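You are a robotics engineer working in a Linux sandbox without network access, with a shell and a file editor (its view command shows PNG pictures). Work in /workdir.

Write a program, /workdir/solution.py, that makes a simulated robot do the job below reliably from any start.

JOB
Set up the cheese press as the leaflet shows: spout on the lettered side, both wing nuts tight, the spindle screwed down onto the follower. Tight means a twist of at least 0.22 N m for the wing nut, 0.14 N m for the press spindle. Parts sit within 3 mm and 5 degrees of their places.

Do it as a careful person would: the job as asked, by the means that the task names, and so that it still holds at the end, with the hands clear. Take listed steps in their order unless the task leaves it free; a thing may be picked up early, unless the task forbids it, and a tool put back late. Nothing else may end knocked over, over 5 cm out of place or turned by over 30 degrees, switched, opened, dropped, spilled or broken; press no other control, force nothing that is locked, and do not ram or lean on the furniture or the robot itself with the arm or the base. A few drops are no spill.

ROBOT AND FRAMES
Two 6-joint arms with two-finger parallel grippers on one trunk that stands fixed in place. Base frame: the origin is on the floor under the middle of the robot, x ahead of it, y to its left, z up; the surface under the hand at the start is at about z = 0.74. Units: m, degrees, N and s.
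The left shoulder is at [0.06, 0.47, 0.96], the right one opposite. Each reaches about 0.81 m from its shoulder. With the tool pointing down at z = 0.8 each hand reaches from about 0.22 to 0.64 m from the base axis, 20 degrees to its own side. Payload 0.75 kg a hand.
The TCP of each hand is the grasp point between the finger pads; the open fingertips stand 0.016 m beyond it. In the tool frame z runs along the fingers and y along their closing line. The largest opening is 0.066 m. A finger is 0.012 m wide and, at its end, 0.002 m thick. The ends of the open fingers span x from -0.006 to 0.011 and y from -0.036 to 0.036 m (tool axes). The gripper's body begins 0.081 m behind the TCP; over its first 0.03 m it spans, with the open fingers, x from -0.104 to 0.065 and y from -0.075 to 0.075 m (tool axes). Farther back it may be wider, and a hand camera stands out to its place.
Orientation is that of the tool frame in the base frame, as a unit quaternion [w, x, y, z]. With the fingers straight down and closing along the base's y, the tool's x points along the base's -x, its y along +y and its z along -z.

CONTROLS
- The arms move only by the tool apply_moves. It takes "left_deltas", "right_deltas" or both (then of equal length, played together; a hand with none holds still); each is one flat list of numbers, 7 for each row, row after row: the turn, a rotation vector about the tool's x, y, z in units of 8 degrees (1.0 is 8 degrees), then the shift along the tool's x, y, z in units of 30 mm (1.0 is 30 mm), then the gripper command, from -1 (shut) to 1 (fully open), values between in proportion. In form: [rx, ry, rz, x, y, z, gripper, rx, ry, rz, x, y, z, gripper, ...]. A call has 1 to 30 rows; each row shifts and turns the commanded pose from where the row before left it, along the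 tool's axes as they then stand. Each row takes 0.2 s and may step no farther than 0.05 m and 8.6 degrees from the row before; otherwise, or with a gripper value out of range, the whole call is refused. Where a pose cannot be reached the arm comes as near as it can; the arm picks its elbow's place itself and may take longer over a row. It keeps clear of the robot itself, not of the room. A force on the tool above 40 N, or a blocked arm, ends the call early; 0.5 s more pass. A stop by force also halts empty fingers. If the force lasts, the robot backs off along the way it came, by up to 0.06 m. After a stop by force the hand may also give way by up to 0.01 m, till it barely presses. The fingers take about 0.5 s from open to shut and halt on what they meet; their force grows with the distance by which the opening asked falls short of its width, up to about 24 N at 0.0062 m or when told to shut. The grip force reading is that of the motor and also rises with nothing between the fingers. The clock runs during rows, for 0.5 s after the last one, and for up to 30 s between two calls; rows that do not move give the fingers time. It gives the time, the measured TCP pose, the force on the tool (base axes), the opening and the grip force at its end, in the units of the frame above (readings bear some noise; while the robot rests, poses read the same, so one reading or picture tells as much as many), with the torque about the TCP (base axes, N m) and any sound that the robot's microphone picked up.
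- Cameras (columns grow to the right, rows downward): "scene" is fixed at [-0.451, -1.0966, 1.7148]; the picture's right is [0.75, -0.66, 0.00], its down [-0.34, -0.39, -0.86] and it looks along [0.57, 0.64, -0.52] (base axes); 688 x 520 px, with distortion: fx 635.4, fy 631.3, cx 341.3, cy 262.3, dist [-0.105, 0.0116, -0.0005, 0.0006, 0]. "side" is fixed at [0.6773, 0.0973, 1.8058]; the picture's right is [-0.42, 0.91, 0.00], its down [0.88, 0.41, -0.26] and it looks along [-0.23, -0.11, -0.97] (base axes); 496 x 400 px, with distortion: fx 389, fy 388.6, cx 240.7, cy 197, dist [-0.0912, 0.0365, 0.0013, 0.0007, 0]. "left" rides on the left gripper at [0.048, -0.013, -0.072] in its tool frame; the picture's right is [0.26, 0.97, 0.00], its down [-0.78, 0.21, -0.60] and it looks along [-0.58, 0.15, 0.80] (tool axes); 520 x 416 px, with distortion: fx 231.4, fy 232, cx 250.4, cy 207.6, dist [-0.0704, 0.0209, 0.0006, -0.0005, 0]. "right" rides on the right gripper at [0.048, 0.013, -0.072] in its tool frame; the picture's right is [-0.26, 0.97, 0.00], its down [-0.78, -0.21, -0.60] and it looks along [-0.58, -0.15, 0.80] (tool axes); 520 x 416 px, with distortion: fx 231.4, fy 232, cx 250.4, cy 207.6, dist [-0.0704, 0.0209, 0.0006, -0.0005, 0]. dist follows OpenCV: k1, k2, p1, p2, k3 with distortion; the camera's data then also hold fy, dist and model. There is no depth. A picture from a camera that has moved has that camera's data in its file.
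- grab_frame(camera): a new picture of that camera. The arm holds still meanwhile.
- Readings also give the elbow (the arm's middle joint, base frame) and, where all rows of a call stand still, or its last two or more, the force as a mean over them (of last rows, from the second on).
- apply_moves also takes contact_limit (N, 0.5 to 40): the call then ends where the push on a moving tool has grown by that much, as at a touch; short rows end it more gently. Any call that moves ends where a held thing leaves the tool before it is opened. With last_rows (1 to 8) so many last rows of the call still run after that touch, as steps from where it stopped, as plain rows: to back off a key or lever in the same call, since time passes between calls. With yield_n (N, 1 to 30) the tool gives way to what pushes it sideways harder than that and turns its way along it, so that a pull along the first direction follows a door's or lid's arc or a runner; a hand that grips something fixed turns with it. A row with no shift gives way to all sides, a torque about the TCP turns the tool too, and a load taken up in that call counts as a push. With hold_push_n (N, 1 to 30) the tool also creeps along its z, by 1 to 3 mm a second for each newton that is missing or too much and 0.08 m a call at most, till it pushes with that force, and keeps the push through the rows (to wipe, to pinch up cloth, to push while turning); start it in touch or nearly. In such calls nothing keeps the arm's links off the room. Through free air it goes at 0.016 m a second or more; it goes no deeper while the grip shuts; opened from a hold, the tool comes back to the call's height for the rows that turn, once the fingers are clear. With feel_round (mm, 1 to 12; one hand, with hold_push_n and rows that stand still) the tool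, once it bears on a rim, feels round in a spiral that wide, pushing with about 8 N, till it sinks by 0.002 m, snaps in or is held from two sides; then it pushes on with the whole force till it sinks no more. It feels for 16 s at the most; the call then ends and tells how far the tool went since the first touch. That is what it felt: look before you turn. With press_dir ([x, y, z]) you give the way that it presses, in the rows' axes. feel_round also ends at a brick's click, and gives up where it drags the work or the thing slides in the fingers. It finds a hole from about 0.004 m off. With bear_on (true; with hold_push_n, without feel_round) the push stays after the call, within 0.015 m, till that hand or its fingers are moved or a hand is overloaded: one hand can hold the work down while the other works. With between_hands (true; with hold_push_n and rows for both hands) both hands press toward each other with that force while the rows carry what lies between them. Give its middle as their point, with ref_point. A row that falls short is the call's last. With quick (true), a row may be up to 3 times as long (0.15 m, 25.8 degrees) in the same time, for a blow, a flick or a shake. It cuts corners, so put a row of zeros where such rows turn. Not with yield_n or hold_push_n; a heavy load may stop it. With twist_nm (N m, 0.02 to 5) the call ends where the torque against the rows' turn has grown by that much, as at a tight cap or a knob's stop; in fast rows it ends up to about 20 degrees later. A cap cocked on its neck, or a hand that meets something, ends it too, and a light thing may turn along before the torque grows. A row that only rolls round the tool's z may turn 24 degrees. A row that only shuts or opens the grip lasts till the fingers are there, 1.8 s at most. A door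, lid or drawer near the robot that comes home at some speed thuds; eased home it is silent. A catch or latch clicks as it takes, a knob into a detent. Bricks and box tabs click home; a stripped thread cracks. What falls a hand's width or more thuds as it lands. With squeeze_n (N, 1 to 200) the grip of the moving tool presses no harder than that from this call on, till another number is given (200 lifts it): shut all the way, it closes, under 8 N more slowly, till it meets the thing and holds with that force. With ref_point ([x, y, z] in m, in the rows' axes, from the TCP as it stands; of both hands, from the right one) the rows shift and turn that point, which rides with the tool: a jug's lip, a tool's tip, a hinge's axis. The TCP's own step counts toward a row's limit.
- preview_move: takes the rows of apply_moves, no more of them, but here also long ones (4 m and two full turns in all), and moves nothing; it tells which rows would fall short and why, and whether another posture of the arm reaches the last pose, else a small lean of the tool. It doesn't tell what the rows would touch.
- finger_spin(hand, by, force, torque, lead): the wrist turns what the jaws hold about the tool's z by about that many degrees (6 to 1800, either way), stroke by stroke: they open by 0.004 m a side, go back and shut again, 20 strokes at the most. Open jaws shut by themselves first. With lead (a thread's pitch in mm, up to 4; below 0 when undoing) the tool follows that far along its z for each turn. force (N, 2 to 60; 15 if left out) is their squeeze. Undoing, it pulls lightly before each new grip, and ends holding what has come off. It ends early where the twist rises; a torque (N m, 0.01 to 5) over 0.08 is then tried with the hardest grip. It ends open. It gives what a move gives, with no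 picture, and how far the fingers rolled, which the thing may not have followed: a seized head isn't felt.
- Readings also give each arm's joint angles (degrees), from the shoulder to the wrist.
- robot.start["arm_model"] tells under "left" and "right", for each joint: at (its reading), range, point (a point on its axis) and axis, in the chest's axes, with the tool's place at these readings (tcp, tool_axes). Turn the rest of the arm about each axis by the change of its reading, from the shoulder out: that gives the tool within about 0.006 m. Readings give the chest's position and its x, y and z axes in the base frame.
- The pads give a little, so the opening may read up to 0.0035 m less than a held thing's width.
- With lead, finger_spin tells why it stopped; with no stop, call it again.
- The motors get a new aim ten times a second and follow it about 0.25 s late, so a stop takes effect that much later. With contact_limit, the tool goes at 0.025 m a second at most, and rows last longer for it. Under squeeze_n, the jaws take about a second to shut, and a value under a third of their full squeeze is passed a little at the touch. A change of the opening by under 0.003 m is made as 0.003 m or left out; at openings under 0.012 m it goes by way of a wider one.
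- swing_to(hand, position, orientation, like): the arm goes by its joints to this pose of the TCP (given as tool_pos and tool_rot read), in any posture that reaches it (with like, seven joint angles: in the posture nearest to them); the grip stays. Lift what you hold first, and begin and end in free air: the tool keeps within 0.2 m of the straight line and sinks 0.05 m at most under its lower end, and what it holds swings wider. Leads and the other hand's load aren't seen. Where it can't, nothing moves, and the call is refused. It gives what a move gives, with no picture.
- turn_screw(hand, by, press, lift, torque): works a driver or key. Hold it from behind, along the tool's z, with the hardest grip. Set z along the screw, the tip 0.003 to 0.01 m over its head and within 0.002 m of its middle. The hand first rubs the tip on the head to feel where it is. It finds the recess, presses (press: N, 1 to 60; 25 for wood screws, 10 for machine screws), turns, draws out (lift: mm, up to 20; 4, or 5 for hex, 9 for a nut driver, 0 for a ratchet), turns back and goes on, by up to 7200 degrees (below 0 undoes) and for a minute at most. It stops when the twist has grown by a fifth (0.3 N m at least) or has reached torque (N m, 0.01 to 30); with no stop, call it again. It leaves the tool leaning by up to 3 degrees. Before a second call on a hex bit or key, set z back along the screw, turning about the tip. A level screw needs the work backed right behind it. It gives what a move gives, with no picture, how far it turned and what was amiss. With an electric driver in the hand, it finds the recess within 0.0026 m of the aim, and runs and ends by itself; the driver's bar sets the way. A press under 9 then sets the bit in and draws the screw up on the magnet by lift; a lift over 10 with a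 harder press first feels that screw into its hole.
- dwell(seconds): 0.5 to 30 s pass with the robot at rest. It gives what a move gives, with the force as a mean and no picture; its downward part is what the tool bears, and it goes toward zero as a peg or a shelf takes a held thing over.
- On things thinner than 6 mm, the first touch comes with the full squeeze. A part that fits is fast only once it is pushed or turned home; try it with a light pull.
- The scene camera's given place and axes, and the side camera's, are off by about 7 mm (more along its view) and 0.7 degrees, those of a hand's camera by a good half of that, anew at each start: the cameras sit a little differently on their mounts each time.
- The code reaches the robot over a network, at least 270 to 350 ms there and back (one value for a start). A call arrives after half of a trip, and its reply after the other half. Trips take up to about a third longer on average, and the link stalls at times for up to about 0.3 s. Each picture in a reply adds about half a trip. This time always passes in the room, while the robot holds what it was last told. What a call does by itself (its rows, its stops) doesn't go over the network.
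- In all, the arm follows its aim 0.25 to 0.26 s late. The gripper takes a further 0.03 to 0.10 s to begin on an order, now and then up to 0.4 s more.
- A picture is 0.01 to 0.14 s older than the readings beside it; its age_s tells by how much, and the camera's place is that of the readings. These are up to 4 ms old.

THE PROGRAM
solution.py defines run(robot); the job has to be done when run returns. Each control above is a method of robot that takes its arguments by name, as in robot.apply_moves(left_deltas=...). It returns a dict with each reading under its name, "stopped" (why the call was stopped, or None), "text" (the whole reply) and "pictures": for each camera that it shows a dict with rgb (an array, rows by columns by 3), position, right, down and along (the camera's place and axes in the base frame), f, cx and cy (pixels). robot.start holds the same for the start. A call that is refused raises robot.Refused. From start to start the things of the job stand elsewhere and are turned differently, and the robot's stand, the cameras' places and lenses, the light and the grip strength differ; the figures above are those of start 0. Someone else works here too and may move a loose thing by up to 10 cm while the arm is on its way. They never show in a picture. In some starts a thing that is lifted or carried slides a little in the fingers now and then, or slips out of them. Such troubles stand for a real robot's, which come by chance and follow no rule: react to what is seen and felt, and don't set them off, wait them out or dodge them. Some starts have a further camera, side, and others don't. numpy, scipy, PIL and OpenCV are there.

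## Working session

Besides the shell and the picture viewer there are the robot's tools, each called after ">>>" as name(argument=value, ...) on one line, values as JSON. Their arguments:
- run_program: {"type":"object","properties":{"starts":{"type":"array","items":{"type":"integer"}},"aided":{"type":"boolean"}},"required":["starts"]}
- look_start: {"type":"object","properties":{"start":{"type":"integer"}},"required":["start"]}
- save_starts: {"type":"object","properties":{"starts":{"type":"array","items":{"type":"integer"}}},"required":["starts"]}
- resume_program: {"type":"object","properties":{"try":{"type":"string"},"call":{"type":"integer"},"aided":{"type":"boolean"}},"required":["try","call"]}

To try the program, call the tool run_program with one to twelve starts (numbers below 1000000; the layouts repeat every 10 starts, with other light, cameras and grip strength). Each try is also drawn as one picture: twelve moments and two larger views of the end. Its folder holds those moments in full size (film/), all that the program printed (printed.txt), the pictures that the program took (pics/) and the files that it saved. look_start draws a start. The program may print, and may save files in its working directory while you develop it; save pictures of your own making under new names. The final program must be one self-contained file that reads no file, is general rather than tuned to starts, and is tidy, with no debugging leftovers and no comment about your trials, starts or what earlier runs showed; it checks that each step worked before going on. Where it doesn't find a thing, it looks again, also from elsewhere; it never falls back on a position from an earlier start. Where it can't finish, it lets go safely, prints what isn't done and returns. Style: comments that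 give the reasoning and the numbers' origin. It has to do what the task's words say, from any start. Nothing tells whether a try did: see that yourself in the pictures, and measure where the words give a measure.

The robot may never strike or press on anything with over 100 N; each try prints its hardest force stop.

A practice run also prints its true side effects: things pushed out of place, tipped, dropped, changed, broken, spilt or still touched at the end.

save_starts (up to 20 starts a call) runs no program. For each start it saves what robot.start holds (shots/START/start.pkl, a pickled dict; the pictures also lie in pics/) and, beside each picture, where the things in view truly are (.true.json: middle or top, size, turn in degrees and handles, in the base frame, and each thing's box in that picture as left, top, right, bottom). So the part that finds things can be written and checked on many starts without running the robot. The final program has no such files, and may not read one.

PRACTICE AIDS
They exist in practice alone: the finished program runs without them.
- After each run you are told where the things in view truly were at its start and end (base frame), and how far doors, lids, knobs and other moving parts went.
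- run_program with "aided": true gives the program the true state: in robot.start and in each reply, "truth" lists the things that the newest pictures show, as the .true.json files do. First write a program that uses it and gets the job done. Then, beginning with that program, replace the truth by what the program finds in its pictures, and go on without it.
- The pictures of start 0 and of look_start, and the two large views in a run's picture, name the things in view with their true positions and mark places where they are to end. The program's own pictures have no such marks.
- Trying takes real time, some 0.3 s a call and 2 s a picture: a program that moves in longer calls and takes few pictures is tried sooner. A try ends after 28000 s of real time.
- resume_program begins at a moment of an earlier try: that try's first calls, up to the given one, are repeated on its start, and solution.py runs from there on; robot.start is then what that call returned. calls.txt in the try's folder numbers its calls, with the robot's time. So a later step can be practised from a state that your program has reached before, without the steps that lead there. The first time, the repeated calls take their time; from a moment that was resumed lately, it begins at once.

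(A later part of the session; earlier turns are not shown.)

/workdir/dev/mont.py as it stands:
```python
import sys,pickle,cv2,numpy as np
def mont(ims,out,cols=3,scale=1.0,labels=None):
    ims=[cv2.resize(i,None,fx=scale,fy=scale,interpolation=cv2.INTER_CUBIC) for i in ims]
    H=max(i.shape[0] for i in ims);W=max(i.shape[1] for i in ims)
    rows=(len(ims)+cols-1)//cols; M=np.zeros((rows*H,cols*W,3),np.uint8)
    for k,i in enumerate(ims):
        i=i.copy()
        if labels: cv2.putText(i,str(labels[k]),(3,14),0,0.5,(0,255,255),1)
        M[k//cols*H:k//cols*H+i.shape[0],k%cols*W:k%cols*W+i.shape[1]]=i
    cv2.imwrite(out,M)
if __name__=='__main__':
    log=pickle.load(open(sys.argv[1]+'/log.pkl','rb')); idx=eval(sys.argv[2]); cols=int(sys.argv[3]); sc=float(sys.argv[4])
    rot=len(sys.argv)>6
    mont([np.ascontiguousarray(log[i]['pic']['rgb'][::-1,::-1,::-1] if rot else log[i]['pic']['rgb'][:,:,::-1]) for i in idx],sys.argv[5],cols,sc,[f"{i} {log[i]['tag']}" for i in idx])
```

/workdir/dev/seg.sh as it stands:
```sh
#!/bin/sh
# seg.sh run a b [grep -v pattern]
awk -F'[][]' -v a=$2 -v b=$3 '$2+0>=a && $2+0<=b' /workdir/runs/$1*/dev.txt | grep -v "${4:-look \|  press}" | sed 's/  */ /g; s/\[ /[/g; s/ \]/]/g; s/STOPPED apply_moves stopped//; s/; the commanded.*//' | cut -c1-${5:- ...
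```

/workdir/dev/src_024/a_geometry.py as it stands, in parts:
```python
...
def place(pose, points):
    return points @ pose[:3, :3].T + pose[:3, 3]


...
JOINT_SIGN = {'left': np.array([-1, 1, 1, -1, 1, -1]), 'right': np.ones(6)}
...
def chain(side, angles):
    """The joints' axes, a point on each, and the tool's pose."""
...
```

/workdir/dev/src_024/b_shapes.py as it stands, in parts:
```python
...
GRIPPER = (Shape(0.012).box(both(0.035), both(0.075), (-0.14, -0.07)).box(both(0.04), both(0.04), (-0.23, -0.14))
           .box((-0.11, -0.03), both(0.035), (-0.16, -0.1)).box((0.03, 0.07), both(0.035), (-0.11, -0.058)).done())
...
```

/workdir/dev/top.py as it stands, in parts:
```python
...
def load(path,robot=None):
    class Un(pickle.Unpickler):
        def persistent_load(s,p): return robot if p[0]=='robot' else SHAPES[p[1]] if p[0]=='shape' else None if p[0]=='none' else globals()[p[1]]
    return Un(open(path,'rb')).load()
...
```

>>> run_program(starts=[50,51,52,53,54,55,56,57,58,59], aided=true)

```text
start 50: the program ran to its end; ended at 2525 s after 1164 calls; force stops 0; side effects: none; picture: runs/024_start50/film.png
truly, at the start (base frame, m): cheese press base middle [0.55, 0.002, 0.843], turned -94.0 degrees; whey tray middle [0.504, 0.221, 0.75], turned -88.0 degrees; cheese mold middle [0.46, 0.389, 0.782], turned 69.0 degrees; wooden follower middle [0.605, 0.375, 0.762], turned -88.0 degrees; crossbar middle [0.355, 0.015, 0.75], turned 49.0 degrees; pillar tube middle [0.585, -0.22, 0.812], turned -90.0 degrees; press washer middle [0.473, -0.22, 0.762], turned -90.0 degrees; pillar tube middle [0.585, -0.29, 0.812], turned -90.0 degrees; press washer middle [0.473, -0.29, 0.762], turned -90.0 degrees; wing nut middle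 [0.663, -0.318, 0.749], turned -20.0 degrees; wing nut middle [0.4, -0.378, 0.749], turned 153.0 degrees; press spindle middle [0.639, -0.195, 0.772], turned -65.0 degrees; press parts board middle [0.53, -0.3, 0.762], turned -90.0 degrees
truly, at the end (base frame, m): cheese press base middle [0.333, -0.061, 0.843], turned -27.0 degrees; whey tray middle [0.323, -0.082, 0.785], turned -27.0 degrees; cheese mold middle [0.331, -0.063, 0.821], turned 129.0 degrees; wooden follower middle [0.33, -0.062, 0.859], turned -133.0 degrees; crossbar middle [0.333, -0.06, 0.91], turned -27.0 degrees; pillar tube middle [0.418, -0.104, 0.837], turned -76.0 degrees; press washer middle [0.418, -0.104, 0.922], turned 115.0 degrees; pillar tube middle [0.248, -0.018, 0.837], turned -74.0 degrees; press washer middle [0.248, -0.018, 0.922], turned -14.0 degrees; wing nut middle [0.663, -0.318, 0.749], turned -20.0 degrees; wing nut middle [0.249, -0.018, 0.937], turned 139.0 degrees; press spindle middle [0.667, -0.204, 0.754], turned -43.0 degrees; press parts board middle [0.528, -0.302, 0.762], turned -90.0 degrees

start 51: the program ran to its end; ended at 1276 s after 668 calls; force stops 6, the hardest at 47 N; side effects: none; picture: runs/024_start51/film.png
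truly, at the start (base frame, m): cheese press base middle [0.53, -0.023, 0.843], turned 154.0 degrees; whey tray middle [0.571, 0.201, 0.75], turned -88.0 degrees; cheese mold middle [0.315, 0.216, 0.782], turned 128.0 degrees; wooden follower middle [0.619, 0.355, 0.762], turned 91.0 degrees; crossbar middle [0.3, -0.079, 0.75], turned 102.0 degrees; pillar tube middle [0.601, -0.25, 0.812], turned -94.0 degrees; press washer middle [0.49, -0.242, 0.762], turned -94.0 degrees; pillar tube middle [0.597, -0.319, 0.812], turned -94.0 degrees; press washer middle [0.485, -0.312, 0.762], turned -94.0 degrees; wing nut middle [0.605, -0.435, 0.759], turned -11.0 degrees; wing nut middle [0.403, -0.24, 0.749], turned -109.0 degrees; press spindle middle [0.4, -0.396, 0.762], turned -95.0 degrees; press parts board middle [0.541, -0.326, 0.762], turned -94.0 degrees
truly, at the end (base frame, m): cheese press base middle [0.35, -0.047, 0.843], turned 138.0 degrees; whey tray middle [0.363, -0.033, 0.785], turned 138.0 degrees; cheese mold middle [0.35, -0.047, 0.821], turned -140.0 degrees; wooden follower middle [0.351, -0.047, 0.859], turned 31.0 degrees; crossbar middle [0.351, -0.046, 0.946], turned -42.0 degrees; pillar tube middle [0.279, 0.016, 0.837], turned -102.0 degrees; press washer middle [0.488, -0.243, 0.762], turned -94.0 degrees; pillar tube middle [0.421, -0.11, 0.837], turned -126.0 degrees; press washer middle [0.484, -0.313, 0.762], turned -94.0 degrees; wing nut middle [0.604, -0.435, 0.759], turned -11.0 degrees; wing nut middle [0.403, -0.24, 0.749], turned -109.0 degrees; press spindle middle [0.4, -0.396, 0.762], turned -95.0 degrees; press parts board middle [0.54, -0.326, 0.762], turned -94.0 degrees

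start 52: the program ran to its end; ended at 728 s after 302 calls; force stops 0; side effects: none; picture: runs/024_start52/film.png
truly, at the start (base frame, m): cheese press base middle [0.539, -0.033, 0.843], turned -90.0 degrees; whey tray middle [0.357, 0.192, 0.75], turned -101.0 degrees; cheese mold middle [0.44, 0.388, 0.782], turned -68.0 degrees; wooden follower middle [0.671, 0.31, 0.762], turned 50.0 degrees; crossbar middle [0.37, -0.021, 0.75], turned -86.0 degrees; pillar tube middle [0.568, -0.215, 0.812], turned -93.0 degrees; press washer middle [0.456, -0.209, 0.762], turned -93.0 degrees; pillar tube middle [0.564, -0.285, 0.812], turned -93.0 degrees; press washer middle [0.452, -0.279, 0.762], turned -93.0 degrees; wing nut middle [0.367, -0.292, 0.749], turned 97.0 degrees; wing nut middle [0.544, -0.472, 0.749], turned -160.0 degrees; press spindle middle [0.684, -0.16, 0.762], turned -162.0 degrees; press parts board middle [0.508, -0.292, 0.762], turned -93.0 degrees
truly, at the end (base frame, m): cheese press base middle [0.345, -0.043, 0.843], turned 144.0 degrees; whey tray middle [0.398, 0.487, 0.75], turned 82.0 degrees; cheese mold middle [0.44, 0.388, 0.782], turned -68.0 degrees; wooden follower middle [0.671, 0.31, 0.762], turned 50.0 degrees; crossbar middle [0.475, -0.581, 0.75], turned -176.0 degrees; pillar tube middle [0.568, -0.215, 0.812], turned -93.0 degrees; press washer middle [0.456, -0.209, 0.762], turned -93.0 degrees; pillar tube middle [0.564, -0.285, 0.812], turned -93.0 degrees; press washer middle [0.452, -0.279, 0.762], turned -93.0 degrees; wing nut middle [0.367, -0.292, 0.749], turned 97.0 degrees; wing nut middle [0.544, -0.472, 0.749], turned -160.0 degrees; press spindle middle [0.684, -0.16,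 0.762], turned -162.0 degrees; press parts board middle [0.508, -0.292, 0.762], turned -93.0 degrees

start 53: the program ran to its end; ended at 2072 s after 1259 calls; force stops 0; side effects: cp pillar1 is still touched; picture: runs/024_start53/film.png
truly, at the start (base frame, m): cheese press base middle [0.537, -0.013, 0.843], turned -91.0 degrees; whey tray middle [0.379, 0.225, 0.75], turned -178.0 degrees; cheese mold middle [0.481, 0.414, 0.782], turned -151.0 degrees; wooden follower middle [0.711, 0.349, 0.762], turned 80.0 degrees; crossbar middle [0.308, -0.192, 0.75], turned 124.0 degrees; pillar tube middle [0.585, -0.232, 0.812], turned -89.0 degrees; press washer middle [0.473, -0.234, 0.762], turned -89.0 degrees; pillar tube middle [0.587, -0.302, 0.812], turned -89.0 degrees; press washer middle [0.475, -0.304, 0.762], turned -89.0 degrees; wing nut middle [0.456, -0.191, 0.749], turned -19.0 degrees; wing nut middle [0.663, -0.248, 0.749], turned 0.0 degrees; press spindle middle [0.609, -0.427, 0.754], turned -115.0 degrees; press parts board middle [0.532, -0.313, 0.762], turned -89.0 degrees
truly, at the end (base frame, m): cheese press base middle [0.353, -0.039, 0.843], turned -40.0 degrees; whey tray middle [0.339, -0.057, 0.785], turned -40.0 degrees; cheese mold middle [0.351, -0.039, 0.821], turned 65.0 degrees; wooden follower middle [0.353, -0.039, 0.859], turned -14.0 degrees; crossbar middle [0.504, -0.578, 0.75], turned 4.0 degrees; pillar tube middle [0.585, -0.232, 0.812], turned -89.0 degrees; press washer middle [0.473, -0.234, 0.762], turned -89.0 degrees; pillar tube middle [0.297, -0.468, 1.077], turned 36.0 degrees; press washer middle [0.474, -0.304, 0.762], turned -89.0 degrees; wing nut middle [0.456, -0.191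, 0.749], turned -19.0 degrees; wing nut middle [0.663, -0.248, 0.749], turned 0.0 degrees; press spindle middle [0.609, -0.426, 0.754], turned -115.0 degrees; press parts board middle [0.532, -0.313, 0.762], turned -89.0 degrees

start 54: the program ran to its end; ended at 3435 s after 1535 calls; force stops 0; side effects: none; picture: runs/024_start54/film.png
truly, at the start (base frame, m): cheese press base middle [0.558, -0.011, 0.843], turned 79.0 degrees; whey tray middle [0.572, 0.209, 0.75], turned 90.0 degrees; cheese mold middle [0.396, 0.352, 0.782], turned -52.0 degrees; wooden follower middle [0.676, 0.401, 0.762], turned 146.0 degrees; crossbar middle [0.315, 0.024, 0.75], turned 124.0 degrees; pillar tube middle [0.585, -0.22, 0.812], turned -90.0 degrees; press washer middle [0.473, -0.22, 0.762], turned -90.0 degrees; pillar tube middle [0.585, -0.29, 0.812], turned -90.0 degrees; press washer middle [0.473, -0.29, 0.762], turned -90.0 degrees; wing nut middle [0.388, -0.262, 0.749], turned 80.0 degrees; wing nut middle [0.609, -0.448, 0.749], turned 102.0 degrees; press spindle middle [0.673, -0.207, 0.762], turned 64.0 degrees; press parts board middle [0.53, -0.3, 0.762], turned -90.0 degrees
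truly, at the end (base frame, m): cheese press base middle [0.348, -0.06, 0.843], turned 152.0 degrees; whey tray middle [0.358, -0.04, 0.785], turned 152.0 degrees; cheese mold middle [0.348, -0.058, 0.821], turned 17.0 degrees; wooden follower middle [0.349, -0.058, 0.859], turned -9.0 degrees; crossbar middle [0.348, -0.06, 0.909], turned 152.0 degrees; pillar tube middle [0.264, -0.015, 0.837], turned -46.0 degrees; press washer middle [0.264, -0.015, 0.921], turned -8.0 degrees; pillar tube middle [0.432, -0.105, 0.837], turned -98.0 degrees; press washer middle [0.432, -0.104, 0.921], turned -13.0 degrees; wing nut middle [0.432, -0.105, 0.935], turned 170.0 degrees; wing nut middle [0.264, -0.015, 0.935], turned 106.0 degrees; press spindle middle [0.348, -0.06, 0.919], turned -117.0 degrees; press parts board middle [0.528, -0.3, 0.762], turned -90.0 degrees

start 55: the program ran to its end; ended at 1769 s after 822 calls; force stops 0; side effects: none; picture: runs/024_start55/film.png
truly, at the start (base frame, m): cheese press base middle [0.571, 0.032, 0.843], turned -179.0 degrees; whey tray middle [0.389, 0.267, 0.75], turned -28.0 degrees; cheese mold middle [0.466, 0.469, 0.782], turned -2.0 degrees; wooden follower middle [0.614, 0.251, 0.762], turned 161.0 degrees; crossbar middle [0.372, 0.027, 0.75], turned -104.0 degrees; pillar tube middle [0.558, -0.228, 0.812], turned -101.0 degrees; press washer middle [0.447, -0.207, 0.762], turned -101.0 degrees; pillar tube middle [0.545, -0.297, 0.812], turned -101.0 degrees; press washer middle [0.435, -0.276, 0.762], turned -101.0 degrees; wing nut middle [0.409, -0.154, 0.749], turned -141.0 degrees; wing nut middle [0.645, -0.203, 0.749], turned 94.0 degrees; press spindle middle [0.455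, -0.352, 0.772], turned 107.0 degrees; press parts board middle [0.489, -0.297, 0.762], turned -101.0 degrees
truly, at the end (base frame, m): cheese press base middle [0.281, -0.097, 0.843], turned 89.0 degrees; whey tray middle [0.302, -0.098, 0.785], turned 89.0 degrees; cheese mold middle [0.28, -0.096, 0.821], turned -148.0 degrees; wooden follower middle [0.281, -0.097, 0.859], turned 124.0 degrees; crossbar middle [0.282, -0.097, 0.91], turned -91.0 degrees; pillar tube middle [0.284, -0.002, 0.837], turned -92.0 degrees; press washer middle [0.285, -0.002, 0.922], turned -121.0 degrees; pillar tube middle [0.279, -0.192, 0.837], turned -101.0 degrees; press washer middle [0.279, -0.192, 0.921], turned 47.0 degrees; wing nut middle [0.279, -0.192, 0.935], turned -167.0 degrees; wing nut middle [0.645, -0.203, 0.749], turned 94.0 degrees; press spindle middle [0.447, -0.354, 0.77], turned -163.0 degrees; press parts board middle [0.491, -0.296, 0.762], turned -101.0 degrees

start 56: the program ran to its end; ended at 3426 s after 1750 calls; force stops 0; side effects: none; picture: runs/024_start56/film.png
truly, at the start (base frame, m): cheese press base middle [0.547, 0.009, 0.843], turned -90.0 degrees; whey tray middle [0.5, 0.284, 0.75], turned -93.0 degrees; cheese mold middle [0.458, 0.434, 0.782], turned 146.0 degrees; wooden follower middle [0.743, 0.368, 0.762], turned -85.0 degrees; crossbar middle [0.379, 0.051, 0.75], turned -106.0 degrees; pillar tube middle [0.524, -0.209, 0.812], turned -94.0 degrees; press washer middle [0.412, -0.202, 0.762], turned -94.0 degrees; pillar tube middle [0.52, -0.279, 0.812], turned -94.0 degrees; press washer middle [0.408, -0.272, 0.762], turned -94.0 degrees; wing nut middle [0.357, -0.416, 0.749],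 turned 89.0 degrees; wing nut middle [0.621, -0.389, 0.749], turned 61.0 degrees; press spindle middle [0.316, -0.319, 0.754], turned 147.0 degrees; press parts board middle [0.464, -0.286, 0.762], turned -94.0 degrees
truly, at the end (base frame, m): cheese press base middle [0.333, -0.033, 0.843], turned -19.0 degrees; whey tray middle [0.324, -0.054, 0.785], turned -20.0 degrees; cheese mold middle [0.331, -0.035, 0.821], turned 43.0 degrees; wooden follower middle [0.33, -0.036, 0.859], turned -174.0 degrees; crossbar middle [0.332, -0.032, 0.91], turned 161.0 degrees; pillar tube middle [0.423, -0.064, 0.837], turned -70.0 degrees; press washer middle [0.423, -0.063, 0.922], turned -169.0 degrees; pillar tube middle [0.243, -0.002, 0.837], turned -77.0 degrees; press washer middle [0.243, -0.002, 0.921], turned 17.0 degrees; wing nut middle [0.243, -0.003, 0.935], turned -58.0 degrees; wing nut middle [0.621, -0.389, 0.749], turned 61.0 degrees; press spindle middle [0.316, -0.319, 0.754], turned 147.0 degrees; press parts board middle [0.462, -0.287, 0.762], turned -94.0 degrees

start 57: the program ran to its end; ended at 607 s after 246 calls; force stops 0; side effects: none; picture: runs/024_start57/film.png
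truly, at the start (base frame, m): cheese press base middle [0.538, 0.017, 0.843], turned -84.0 degrees; whey tray middle [0.442, 0.289, 0.75], turned -100.0 degrees; cheese mold middle [0.449, 0.437, 0.782], turned 172.0 degrees; wooden follower middle [0.614, 0.288, 0.762], turned -39.0 degrees; crossbar middle [0.306, -0.015, 0.75], turned 138.0 degrees; pillar tube middle [0.585, -0.17, 0.812], turned -90.0 degrees; press washer middle [0.473, -0.17, 0.762], turned -90.0 degrees; pillar tube middle [0.585, -0.24, 0.812], turned -90.0 degrees; press washer middle [0.473, -0.24, 0.762], turned -90.0 degrees; wing nut middle [0.599, -0.394, 0.749], turned 134.0 degrees; wing nut middle [0.404, -0.328, 0.749], turned 95.0 degrees; press spindle middle [0.502, -0.388, 0.762], turned 106.0 degrees; press parts board middle [0.53, -0.25, 0.762], turned -90.0 degrees
truly, at the end (base frame, m): cheese press base middle [0.349, -0.019, 0.843], turned -34.0 degrees; whey tray middle [0.482, 0.598, 0.75], turned 59.0 degrees; cheese mold middle [0.449, 0.437, 0.782], turned 172.0 degrees; wooden follower middle [0.614, 0.288, 0.762], turned -39.0 degrees; crossbar middle [0.477, -0.558, 0.75], turned -12.0 degrees; pillar tube middle [0.585, -0.17, 0.812], turned -90.0 degrees; press washer middle [0.473, -0.17, 0.762], turned -90.0 degrees; pillar tube middle [0.585, -0.24, 0.812], turned -90.0 degrees; press washer middle [0.473, -0.24, 0.762], turned -90.0 degrees; wing nut middle [0.599, -0.394, 0.749], turned 134.0 degrees; wing nut middle [0.404, -0.328, 0.749], turned 95.0 degrees; press spindle middle [0.502, -0.388, 0.762], turned 106.0 degrees; press parts board middle [0.53, -0.25, 0.762], turned -90.0 degrees

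start 58: the program ran to its end; ended at 833 s after 342 calls; force stops 0; side effects: none; picture: runs/024_start58/film.png
truly, at the start (base frame, m): cheese press base middle [0.538, -0.023, 0.843], turned -133.0 degrees; whey tray middle [0.285, 0.144, 0.75], turned 84.0 degrees; cheese mold middle [0.385, 0.406, 0.782], turned -129.0 degrees; wooden follower middle [0.587, 0.329, 0.762], turned -27.0 degrees; crossbar middle [0.347, -0.095, 0.75], turned 88.0 degrees; pillar tube middle [0.598, -0.216, 0.812], turned -89.0 degrees; press washer middle [0.486, -0.218, 0.762], turned -89.0 degrees; pillar tube middle [0.599, -0.286, 0.812], turned -89.0 degrees; press washer middle [0.487, -0.288, 0.762], turned -89.0 degrees; wing nut middle [0.488, -0.465, 0.749], turned -62.0 degrees; wing nut middle [0.48, -0.399, 0.759], turned -164.0 degrees; press spindle middle [0.653, -0.303, 0.762], turned 142.0 degrees; press parts board middle [0.545, -0.297, 0.762], turned -89.0 degrees
truly, at the end (base frame, m): cheese press base middle [0.351, -0.056, 0.843], turned 142.0 degrees; whey tray middle [0.489, 0.527, 0.75], turned -153.0 degrees; cheese mold middle [0.385, 0.406, 0.782], turned -129.0 degrees; wooden follower middle [0.587, 0.329, 0.762], turned -27.0 degrees; crossbar middle [0.481, -0.58, 0.75], turned -17.0 degrees; pillar tube middle [0.598, -0.216, 0.812], turned -89.0 degrees; press washer middle [0.486, -0.218, 0.762], turned -89.0 degrees; pillar tube middle [0.599, -0.286, 0.812], turned -89.0 degrees; press washer middle [0.487, -0.288, 0.762], turned -89.0 degrees; wing nut middle [0.488, -0.465, 0.749], turned -62.0 degrees; wing nut middle [0.48, -0.399, 0.759], turned -164.0 degrees; press spindle middle [0.653,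 -0.303, 0.762], turned 142.0 degrees; press parts board middle [0.545, -0.297, 0.762], turned -89.0 degrees

start 59: the program ran to its end; ended at 562 s after 211 calls; force stops 0; side effects: none; picture: runs/024_start59/film.png
truly, at the start (base frame, m): cheese press base middle [0.563, -0.025, 0.843], turned -99.0 degrees; whey tray middle [0.442, 0.201, 0.75], turned -95.0 degrees; cheese mold middle [0.466, 0.391, 0.782], turned -44.0 degrees; wooden follower middle [0.603, 0.364, 0.762], turned 77.0 degrees; crossbar middle [0.328, -0.036, 0.75], turned -73.0 degrees; pillar tube middle [0.603, -0.209, 0.812], turned -88.0 degrees; press washer middle [0.491, -0.213, 0.762], turned -88.0 degrees; pillar tube middle [0.605, -0.278, 0.812], turned -88.0 degrees; press washer middle [0.494, -0.283, 0.762], turned -88.0 degrees; wing nut middle [0.488, -0.451, 0.749], turned 88.0 degrees; wing nut middle [0.574, -0.416, 0.748], turned 30.0 degrees; press spindle middle [0.694, -0.274, 0.754], turned 0.0 degrees
truly, at the end (base frame, m): cheese press base middle [0.36, -0.053, 0.843], turned -36.0 degrees; whey tray middle [0.411, 0.607, 0.75], turned 63.0 degrees; cheese mold middle [0.466, 0.391, 0.782], turned -44.0 degrees; wooden follower middle [0.603, 0.364, 0.762], turned 77.0 degrees; crossbar middle [0.462, -0.582, 0.75], turned 167.0 degrees; pillar tube middle [0.603, -0.209, 0.812], turned -88.0 degrees; press washer middle [0.491, -0.213, 0.762], turned -88.0 degrees; pillar tube middle [0.605, -0.278, 0.812], turned -88.0 degrees; press washer middle [0.494, -0.283, 0.762], turned -88.0 degrees; wing nut middle [0.488, -0.451, 0.749], turned 88.0 degrees; wing nut middle [0.574, -0.416, 0.748], turned 30.0 degrees; press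 spindle middle [0.694, -0.274, 0.754], turned 0.0 degrees; press parts board middle [0.551, -0.291, 0.762], turned -88.0 degrees
```

```bash
cd /workdir; for s in 50 51 52 53 54 55 56 57 58 59; do echo "== $s"; grep -a "TROUBLE\|CHECKPOINT\|STOPPED\|ALL DONE\|Error" runs/024_start$s/dev.txt | grep -av "twist\|torque" | sed 's/CHECKPOINT \([a-z0-9]*\) call.*/\1/; s/STOPPED apply_moves stopped//' | cut -c1-90 | tr '\n' ';' | cut -c1-1100; echo; done
```

```text
== 50
[30] found;[41] survey;[183] nearleft;[208] TROUBLE no grasp for the tray ;[278] tray;[325] mold;[375] filled;[375] near;[457] tube1;[539] tubes;[589] bar;[631] washer1;[673] washers;[888]  in row 1 (right hand): the held thing left the tool; the commanded pose is now the ;[1093] TROUBLE the nut turns without getting tight ;[1109] TROUBLE the nut is not on its thread ;[1158] TROUBLE no grasp for the nut ;[1161] TROUBLE no grasp for the nut ;[1164] TROUBLE no grasp for the nut ;

== 51
[30] found;[39] survey;[43] TROUBLE the crossbar is not where it was ;[157] nearleft;[192] tray;[266] mold;[307] filled;[307] near;[380] tube1;[437]  in row 2 (right hand): the force on the tool passed its limit at 40 N (the readings;[462]  in row 3 (right hand): the force on the tool passed its limit at 40 N (the readings;[467] TROUBLE the tube sits 143.2 mm off ;[499] tubes;[566]  in row 3 (right hand): the force on the tool passed its limit at 40 N (the readings;[571] TROUBLE the crossbar sits 35.3 mm off ;[598] TROUBLE the crossbar sits 35.4 mm off ;[614]  in row 3 (right hand): the force on the tool passed its limit at 47 N (the readings;[619] TROUBLE the crossbar sits 35.3 mm off ;[638]  in row 2 (right hand): the force on the tool passed its limit at 46 N (the readings;[643] TROUBLE the crossbar sits 35.3 mm off ;[661]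  in row 3 (right hand): the force on the tool passed its limit at 45 N (the readings;[666] TROUBLE the crossbar sits 35.4 mm off ;

== 52
[79] found;[86] survey;[250] nearleft;[253] TROUBLE the tray is not where it was ;[271]  in row 23 (left hand): the arm was blocked (forearm on something outside); the comm;[271] TROUBLE the left hand was stopped on its way: stopped in row 23 (left hand): the arm;[293]  in row 9 (left hand): the held thing left the tool; the commanded pose is now the m;[293] TROUBLE the tray slipped out of the fingers ;[302] TROUBLE no grasp for the tray ;[302] TROUBLE no grasp for the tray ;

== 53
[30] found;[41] survey;[150] nearleft;[185] tray;[216] mold;[273] filled;[273] near;[464] TROUBLE the tube does not go into its place ;[689] TROUBLE the tube does not go into its place ;[821] TROUBLE the right hand does not reach [0.288 0.025 1.012] ;[1028] TROUBLE the tube does not go into its place ;[1255] TROUBLE the tube does not go into its place ;

== 54
[103] TROUBLE did not find: mold ;[156] found;[167] survey;[295] nearleft;[305] TROUBLE the fingers closed to 11.2 mm on the tray ;[365]  in row 6 (left hand): the held thing left the tool; the commanded pose is now the m;[365] TROUBLE the tray slipped out of the fingers ;[409]  in row 9 (left hand): the arm was blocked (forearm on something outside); the comma;[460] tray;[496] mold;[547] filled;[547] near;[627] tube1;[717] TROUBLE the tube sits 6.2 mm off ;[729] tubes;[950] bar;[997] washer1;[1057] washers;[1221] nut1;[1408] nuts;[1532] spindle;[1532] ALL DONE;

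== 55
[30] found;[35] survey;[226] nearleft;[268] tray;[314] mold;[363] filled;[363] near;[453] tube1;[527] tubes;[579] bar;[624] washer1;[666] washers;[805] nut1;[810] TROUBLE no grasp for the nut ;[813] TROUBLE no grasp for the nut ;[816] TROUBLE no grasp for the nut ;[819] TROUBLE no grasp for the nut ;[822] TROUBLE no grasp for the nut ;

== 56
[30] found;[38] survey;[143] nearleft;[191] tray;[194] TROUBLE the mold is not where it was ;[244] mold;[294] filled;[294] near;[454] TROUBLE the tube does not go into its place ;[533] tube1;[718] TROUBLE the tube does not go into its place ;[900] TROUBLE the tube does not go into its place ;[1036] tubes;[1081] bar;[1121] washer1;[1132] TROUBLE the fingers closed to 0.0 mm on the washer ;[1186] washers;[1549] TROUBLE the nut turns without getting tight ;[1565] TROUBLE the nut is not on its thread ;[1633] TROUBLE the nut is nowhere to be seen ;[1691] TROUBLE the nut is nowhere to be seen ;[1749] TROUBLE the nut is nowhere to be seen ;

== 57
[30] found;[33] survey;[213] nearleft;[217] TROUBLE the tray is not where it was ;[246] TROUBLE no grasp for the tray ;[246] TROUBLE no grasp for the tray ;[246] TROUBLE no grasp for the tray ;[246] TROUBLE no grasp for the tray ;

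== 58
[30] found;[39] survey;[177] nearleft;[213]  in row 12 (left hand): the arm was blocked (hand on something outside); the command;[213] TROUBLE the left hand was stopped on its way: stopped in row 12 (left hand): the arm;[218]  in row 4 (left hand): the arm was blocked; the commanded pose is now the measured o;[295] TROUBLE no grasp takes the tray to its place ;[306]  in row 11 (left hand): the held thing left the tool; the commanded pose is now the ;[306] TROUBLE the tray slipped out of the fingers ;[327]  in row 8 (left hand): the arm was blocked (forearm on something outside); the comma;[327] TROUBLE the left hand was stopped on its way: stopped in row 8 (left hand): the arm ;[330]  in row 16 (left hand): the arm was blocked; the commanded pose is now the measured ;[330] TROUBLE the left hand was stopped on its way: stopped in row 16 (left hand): the arm;[335]  in row 8 (left hand): the arm was blocked (hand on something outside); the commande;

== 59
[30] found;[41] survey;[187] nearleft;[211] TROUBLE no grasp for the tray ;[211] TROUBLE no grasp for the tray ;[211] TROUBLE no grasp for the tray ;[211] TROUBLE no grasp for the tray ;[211] TROUBLE no grasp for the tray ;
```

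```bash
cd /workdir; sh dev/seg.sh 024_start52 86 302 "look \|  press\|drag " 200 | head -50; echo; sh dev/seg.sh 024_start58 39 342 "look \|  press\|drag \|plan" 200 | head -40
```

```text
[86] lettering [np.float32(0.014244318), None]
[86] t 247.6
[86] CHECKPOINT survey call 86
[86] TAKE crossbar right lean 0 [53.5596 53.4995 62.15 4.832 65.2379 -36.4344]
[97] took 0.0333 [0.9 0.1 2.9] [-0.4 0.1 -0.]
[101] down [-0.2 -0.3 -1.9] [-0.1 -0.3 0.] [-3. 0. 6.2] TRUE [0.474, -0.581] z0-21 yaw-176 tilt1
[109] flange 34 1.0 0.35348723549735345
[109] found 0 [0.4792 -0.5811 0.7393] TRUE [0.475, -0.581] z0-20 yaw-176 tilt0
[109] plan ['crossbar'] [0.0174] [(1, array([0.382, -0.017])), (0, array([0.396, -0.07])), (1, array([0.363, -0.013])), (0, array([0.351, -0.032]))] []
[109] plan ['crossbar', 'tray', 'mold', 'follower'] [0.0145] [(1, array([0.382, -0.017])), (1, array([0.368, 0.037])), (0, array([0.349, -0.04]))] ['tray']
[146] plan ['crossbar'] [0.0176] [(0, array([0.398, -0.072])), (1, array([0.365, -0.015])), (0, array([0.353, -0.033]))] []
[146] plan ['crossbar', 'tray', 'mold', 'follower'] [0.0156] [(1, array([0.369, 0.035])), (0, array([0.351, -0.042]))] ['tray']
[171] plan ['crossbar'] [0.0143] [(1, array([0.366, -0.062])), (1, array([0.359, -0.022])), (0, array([0.347, -0.04]))] []
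[171] plan ['crossbar', 'tray', 'mold', 'follower'] [0.0143] [(1, array([0.366, -0.062])), (1, array([0.359, -0.022])), (0, array([0.347, -0.04]))] []
[192] plan ['crossbar'] [0.0146] [(1, array([0.344, -0.04])), (1, array([0.359, -0.022])), (0, array([0.347, -0.041]))] []
[192] plan ['crossbar', 'tray', 'mold', 'follower'] [0.0146] [(1, array([0.344, -0.04])), (1, array([0.359, -0.022])), (0, array([0.347, -0.041]))] []
[209] plan ['crossbar'] [0.0148] [(1, array([0.35 , -0.018])), (0, array([0.348, -0.042]))] []
[209] plan ['crossbar', 'tray', 'mold', 'follower'] [0.0148] [(1, array([0.35 , -0.018])), (0, array([0.348, -0.042]))] []
[230] plan ['crossbar'] [0.0159] [(0, array([0.348, -0.044]))] []
[230] plan ['crossbar', 'tray', 'mold', 'follower'] [0.0159] [(0, array([0.348, -0.044]))] []
[250] plan ['crossbar'] [0.0152] [] []
[250] plan ['crossbar', 'tray', 'mold', 'follower'] [0.0152] [] []
[250] t 597.0
[250] CHECKPOINT nearleft call 250
[251] TAKE tray left lean 0 [-48.4478 29.9349 109.9632 -1.7842 39.7499 -157.4796]
[253] TROUBLE the tray is not where it was 
[257] TAKE tray left lean 5 [-42.443 15.2526 142.07 6.8125 18.4334 137.6555]
[269] took 0.0277 [0.9 -0.6 -0.4] [0.6 0.1 -0.3]
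[271]  in row 23 (left hand): the arm was blocked (forearm on something outside)
[271] TROUBLE the left hand was stopped on its way: stopped in row 23 (left hand): the arm was blocked (forearm on something outside)
[277] down [0.9 -1. -0.4] [-0.1 -0.3 0.1] [-6.3 -0.5 7.5] TRUE [0.382, 0.538] z0-21 yaw82 tilt0
[283] found 179 [0.3603 0.5412 0.7603] TRUE [0.383, 0.537] z0-20 yaw82 tilt0
[283] TAKE tray left lean 20 [6.5268 40.8147 91.6868 3.3601 66.5099 12.1799]
[292] took 0.0277 [-0.8 0.3 2.] [-0.3 -0.1 -0.2]
[293]  in row 9 (left hand): the held thing left the tool
[293] TROUBLE the tray slipped out of the fingers 
[302] TROUBLE no grasp for the tray 
[302] TROUBLE no grasp for the tray 
[302] Traceback (most recent call last):
[302] end 1098 s real 167 cpu

[39] marks left [0.0941 0.1519 0.1229] 0.0
[39] lettering [np.float32(0.009365082), None]
[39] t 128.0
[39] CHECKPOINT survey call 39
[41] TAKE crossbar right lean 0 [53.4911 40.8421 88.0461 -1.5709 50.7295 -30.6027]
[53] took 0.0333 [-1.5 0.1 -0.5] [-0.2 -0.1 0.1]
[57] down [-1.9 -0.6 -0.5] [0.1 -0.3 -0.1] [-2.1 0.9 10.] TRUE [0.481, -0.58] z0-20 yaw-17 tilt0
[65] flange 34 1.0 0.480160288224208
[65] found 0 [0.4772 -0.5806 0.7399] TRUE [0.481, -0.58] z0-20 yaw-17 tilt0
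[111] TAKE tray left lean 0 [-49.9204 30.3566 109.5881 1.6721 39.5993 16.8825]
[120] took 0.0017 [-3.1 0.1 0.7] [0.2 0.1 -0.1]
[123] down [1.8 1.8 1.3] [-0. -0.3 -0.3] [-1.6 -0.7 8.6] TRUE [0.521, 0.542] z0-21 yaw-124 tilt0
[131] found 180 [0.539 0.5299 0.7618] TRUE [0.522, 0.544] z0-20 yaw-124 tilt0
[177] t 465.9
[177] CHECKPOINT nearleft call 177
[178] TAKE tray left lean 30 [26.8868 30.3177 118.3848 -58.7295 29.3 114.1957]
[188] took 0.0277 [-0.5 -0. 2.1] [-0.2 0.7 0.5]
[192] down [0.9 1. -1.] [0.2 -0.2 0.2] [-3.2 -1.8 1.7] TRUE [0.521, 0.563] z4-160 yaw61 tilt120
[200] found 179 [0.4966 0.5772 0.7598] TRUE [0.478, 0.589] z0-20 yaw61 tilt180
[200] TAKE tray left lean 45 [43.7345 33.7522 126.4773 -84.018 42.1137 -28.8752]
[212] took 0.0274 [-0.6 1.7 1.6] [-1. -0.1 0.5]
[213]  in row 12 (left hand): the arm was blocked (hand on something outside)
[213] TROUBLE the left hand was stopped on its way: stopped in row 12 (left hand): the arm was blocked (hand on something outside)
[218]  in row 4 (left hand): the arm was blocked
[218] down [8.8 -31.3 37.3] [-2.3 2.7 -1.] [0.1 0. -4.3] TRUE [0.489, 0.532] z32-62 yaw30 tilt176
[226] found 178 [0.5004 0.5056 0.7596] -
[226] TAKE tray left lean 25 [27.1164 31.5504 112.8327 -38.9636 39.1568 114.9326]
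[235] took 0.0274 [0.8 0.3 -0.4] [1.1 0.3 -0.8]
[239] down [1.8 1.8 -1.2] [0.2 -0.1 -0.1] [-2.8 -1.5 2.4] TRUE [0.522, 0.564] z0-159 yaw-121 tilt61
[247] found 180 [0.5138 0.5639 0.7617] TRUE [0.496, 0.577] z0-20 yaw-121 tilt0
[247] TAKE tray left lean 30 [33.066 28.8455 121.4312 -59.8075 30.1457 118.4419]
[259] took 0.0277 [0.5 -0.1 0.9] [-0.2 0.4 0.5]
[263] down [-0.8 -0.1 -1.2] [0.2 -0.2 -0.3] [-0.4 -0.2 1.5] TRUE [0.52, 0.564] z4-160 yaw63 tilt120
[271] found 180 [0.4846 0.5726 0.7593] -
[271] TAKE tray left lean 35 [38.053 26.9228 131.142 -80.5373 30.3338 139.0255]
[283] took 0.0274 [1.8 0.1 -1.2] [1.6 1.3 -1.]
[287] down [-0.7 0.7 -1.9] [0.2 0.1 0.2] [-2.6 -2.1 2.1] TRUE [0.52, 0.562] z0-159 yaw-122 tilt61
[295] found 180 [0.494 0.5764 0.7618] TRUE [0.475, 0.589] z0-20 yaw-119 tilt0
[295] TROUBLE no grasp takes the tray to its place 
[295] TAKE tray left lean 30 [36.3255 27.4419 124.652 -61.9234 30.0548 122.4846]
```

View /workdir/runs/024_start58/film.png

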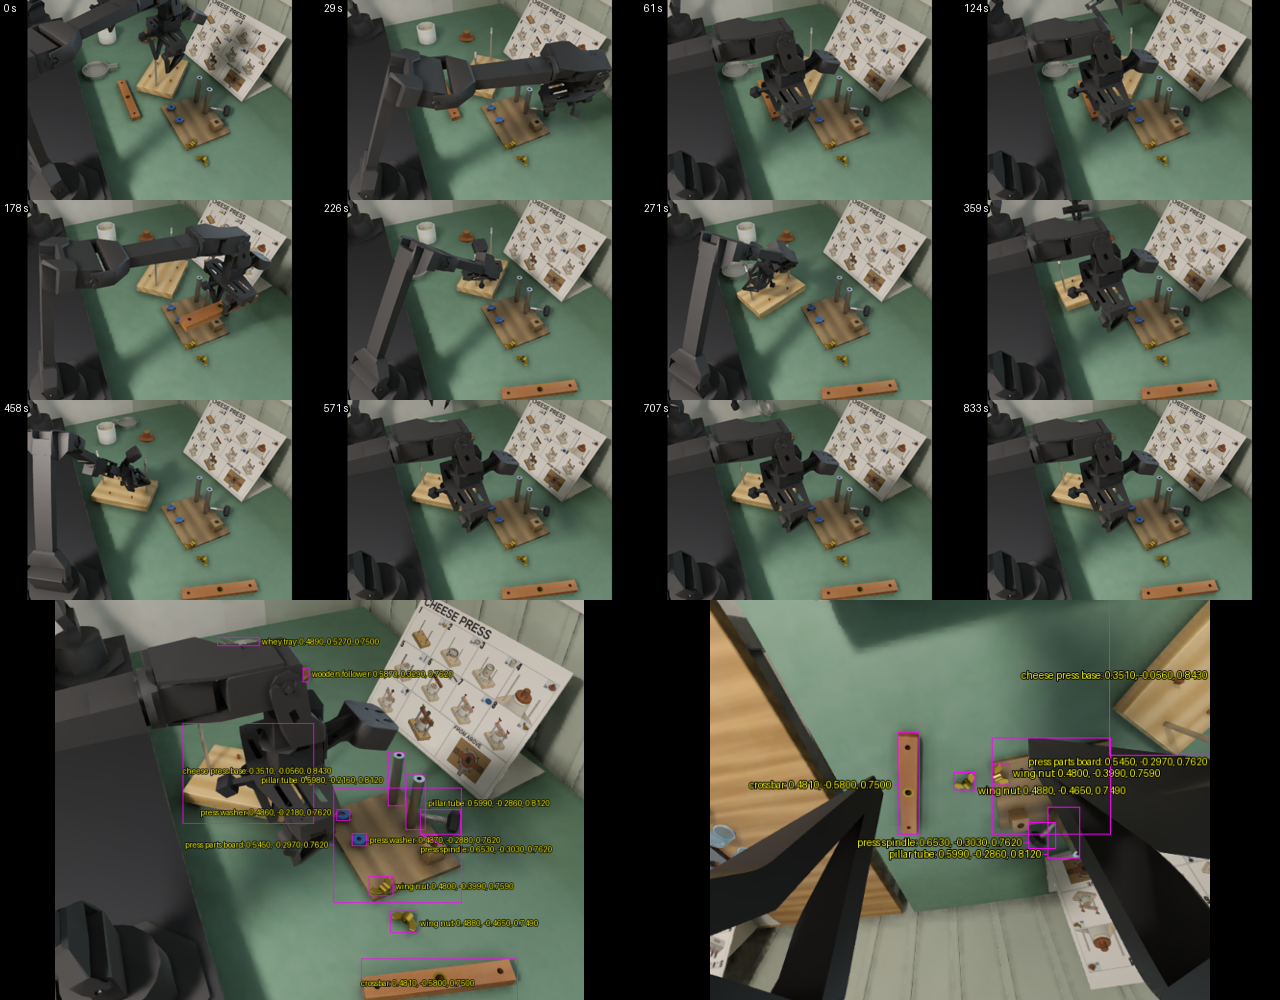

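```bash
cd /workdir/dev; python3 - <<'E'
from devlib import *
for run,calls in (('52',[271]),('54',[409]),('58',[213,218,327,330,335])):
    L=pickle.load(open(f'/workdir/runs/024_start{run}/log.pkl','rb'))
    for c in calls:
        r=L[c-1][2];q=np.delete(r['left_joint angles'],2)*JOINT_SIGN['left'];_,piv,tool=chain('left',q);G=place(tool,GRIPPER.skin)
        print(run,c,r['stopped'][38:75],q.round(),'wrist',piv[3].round(3),'elbow',piv[2].round(3),'grip ymax',G[G[:,1].argmax()].round(3),'zmin',G[:,2].min().round(3),r['left_wrist_force'])
ims=[cv2.imread(f'/workdir/shots/{k}/pics/000_scene.png') for k in (2,4,8)]+[cv2.imread(f) for f in sorted(glob.glob('/workdir/shots/[0248]/pics/000_side.png'))]
ims=[cv2.resize(i,(560,424)) for i in ims if i is not None];print(len(ims));mont(ims[:6],'/workdir/v/o.png',3,1)
E
sh seg.sh 024_start54 295 462 "look \|  press\|drag \|plan\|  at\|peck" 160
```

```text
52 271  was blocked (forearm on something ou [  35.   37.   97. -103.  111.  134.] wrist [0.422 0.725 0.95 ] elbow [0.248 0.602 1.162] grip ymax [0.434 0.782 0.977] zmin 0.9 [0.8, 0.5, -2.3]
54 409 was blocked (forearm on something out [ 37.  30. 106. -66.  81. 135.] wrist [0.39  0.717 0.972] elbow [0.223 0.592 1.188] grip ymax [0.406 0.773 0.946] zmin 0.851 [-2.4, -4.7, -0.3]
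58 213  was blocked (hand on something outsi [ 41.  29. 121. -75.  54. -13.] wrist [0.321 0.698 0.932] elbow [0.209 0.6   1.193] grip ymax [0.356 0.771 0.841] zmin 0.781 [2.6, 2.7, -3.2]
58 218 was blocked; the commanded pose is no [ 38.  37. 106. -52.  62. -48.] wrist [0.386 0.72  0.928] elbow [0.24  0.608 1.165] grip ymax [0.396 0.783 0.919] zmin 0.778 [0.1, 0.0, -4.3]
58 327 was blocked (forearm on something out [ 36.  34. 103. -82.  81. 112.] wrist [0.402 0.716 0.952] elbow [0.238 0.598 1.173] grip ymax [0.431 0.768 0.977] zmin 0.846 [2.6, 1.2, -3.2]
58 330  was blocked; the commanded pose is n [ 36.  21. 101. -56.  76.   7.] wrist [0.397 0.719 1.061] elbow [0.191 0.567 1.219] grip ymax [0.388 0.778 1.037] zmin 0.919 [1.7, 1.4, -3.1]
58 335 was blocked (hand on something outsid [ 36.  39. 103. -49.  61. -47.] wrist [0.4   0.714 0.92 ] elbow [0.251 0.606 1.157] grip ymax [0.415 0.776 0.913] zmin 0.771 [-0.3, -1.5, -2.3]
7
[295] t 767.1
[295] CHECKPOINT nearleft call 295
[296] TAKE tray left lean 0 [-27.1194 43.9759 81.9032 3.1852 52.7107 -71.7472]
[305] TROUBLE the fingers closed to 11.2 mm on the tray 
[313] TAKE tray left lean 25 [-29.2924 55.9208 61.5116 20.7543 39.5432 -39.5919]
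[322] took 0.0276 [1.1 -0.2 1.8] [-0.6 -0.3 0.2]
[325] down [0.7 -0.8 1.3] [-0.3 -0.3 0.4] [-9.1 -0.9 10.5] TRUE [0.507, 0.498] z0-20 yaw0 tilt0
[331] found 179 [0.5 0.5208 0.7624] TRUE [0.507, 0.498] z0-20 yaw0 tilt0
[331] TAKE tray left lean 5 [-3.6286 36.3828 98.1152 -4.0891 43.772 -88.2274]
[347] took 0.0276 [0. 0.1 -0.3] [-0. 0.1 -0.]
[351] down [0.9 -1.1 2.8] [-0.1 -0.4 -0.1] [-5.5 -2.4 8.9] TRUE [0.507, 0.536] z0-20 yaw180 tilt0
[357] found 179 [0.5005 0.5171 0.7627] TRUE [0.507, 0.536] z0-20 yaw180 tilt0
[357] TAKE tray left lean 30 [26.7875 47.6823 80.4463 -25.0817 67.7486 131.3462]
[365]  in row 6 (left hand): the held thing left the tool
[365] TROUBLE the tray slipped out of the fingers 
[373] TAKE tray left lean 25 [25.5243 45.4394 83.0786 -21.6679 63.7434 129.2569]
[383] took 0.0276 [0.2 0.2 -0.5] [-2.1 -0.3 0.5]
[387] down [0.1 -2.1 -1.5] [0.2 0.3 -0.8] [-1.4 -2.9 2.4] TRUE [0.507, 0.556] z4-161 yaw60 tilt120
[395] found 178 [0.4828 0.5695 0.7599] TRUE [0.473, 0.579] z0-20 yaw55 tilt180
[395] TAKE tray left lean 45 [44.0202 34.1202 125.3857 -76.727 42.9772 -29.7019]
[405] took 0.0273 [0.3 1. 0.6] [-0.9 0.8 0.]
[409]  in row 9 (left hand): the arm was blocked (forearm on something outside)
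[409] down [11.7 -20.8 16.] [-2.6 -2.1 -1.7] [-2.4 -4.7 -0.3] TRUE [0.497, 0.518] z21-173 yaw-152 tilt57
[417] found 0 [0.4681 0.5547 0.7401] TRUE [0.464, 0.571] z0-20 yaw-152 tilt0
[417] TAKE tray left lean 0 [16.6819 27.7732 114.5476 2.9824 35.8258 -41.0938]
[428] took 0.0021 [-3.9 0.2 -0.2] [0.7 -0.7 -1.4]
[460] seated tray [0.3 -0.1 -0.6] [-0.8 -0.6 0.7] TRUE [0.359, -0.041] z35-55 yaw152 tilt0
[460] t 1158.5
[460] CHECKPOINT tray call 460
[461] TAKE mold left lean 16 [-13.4645 23.9211 107.5556 -17.2327 50.5134 107.4785]
```

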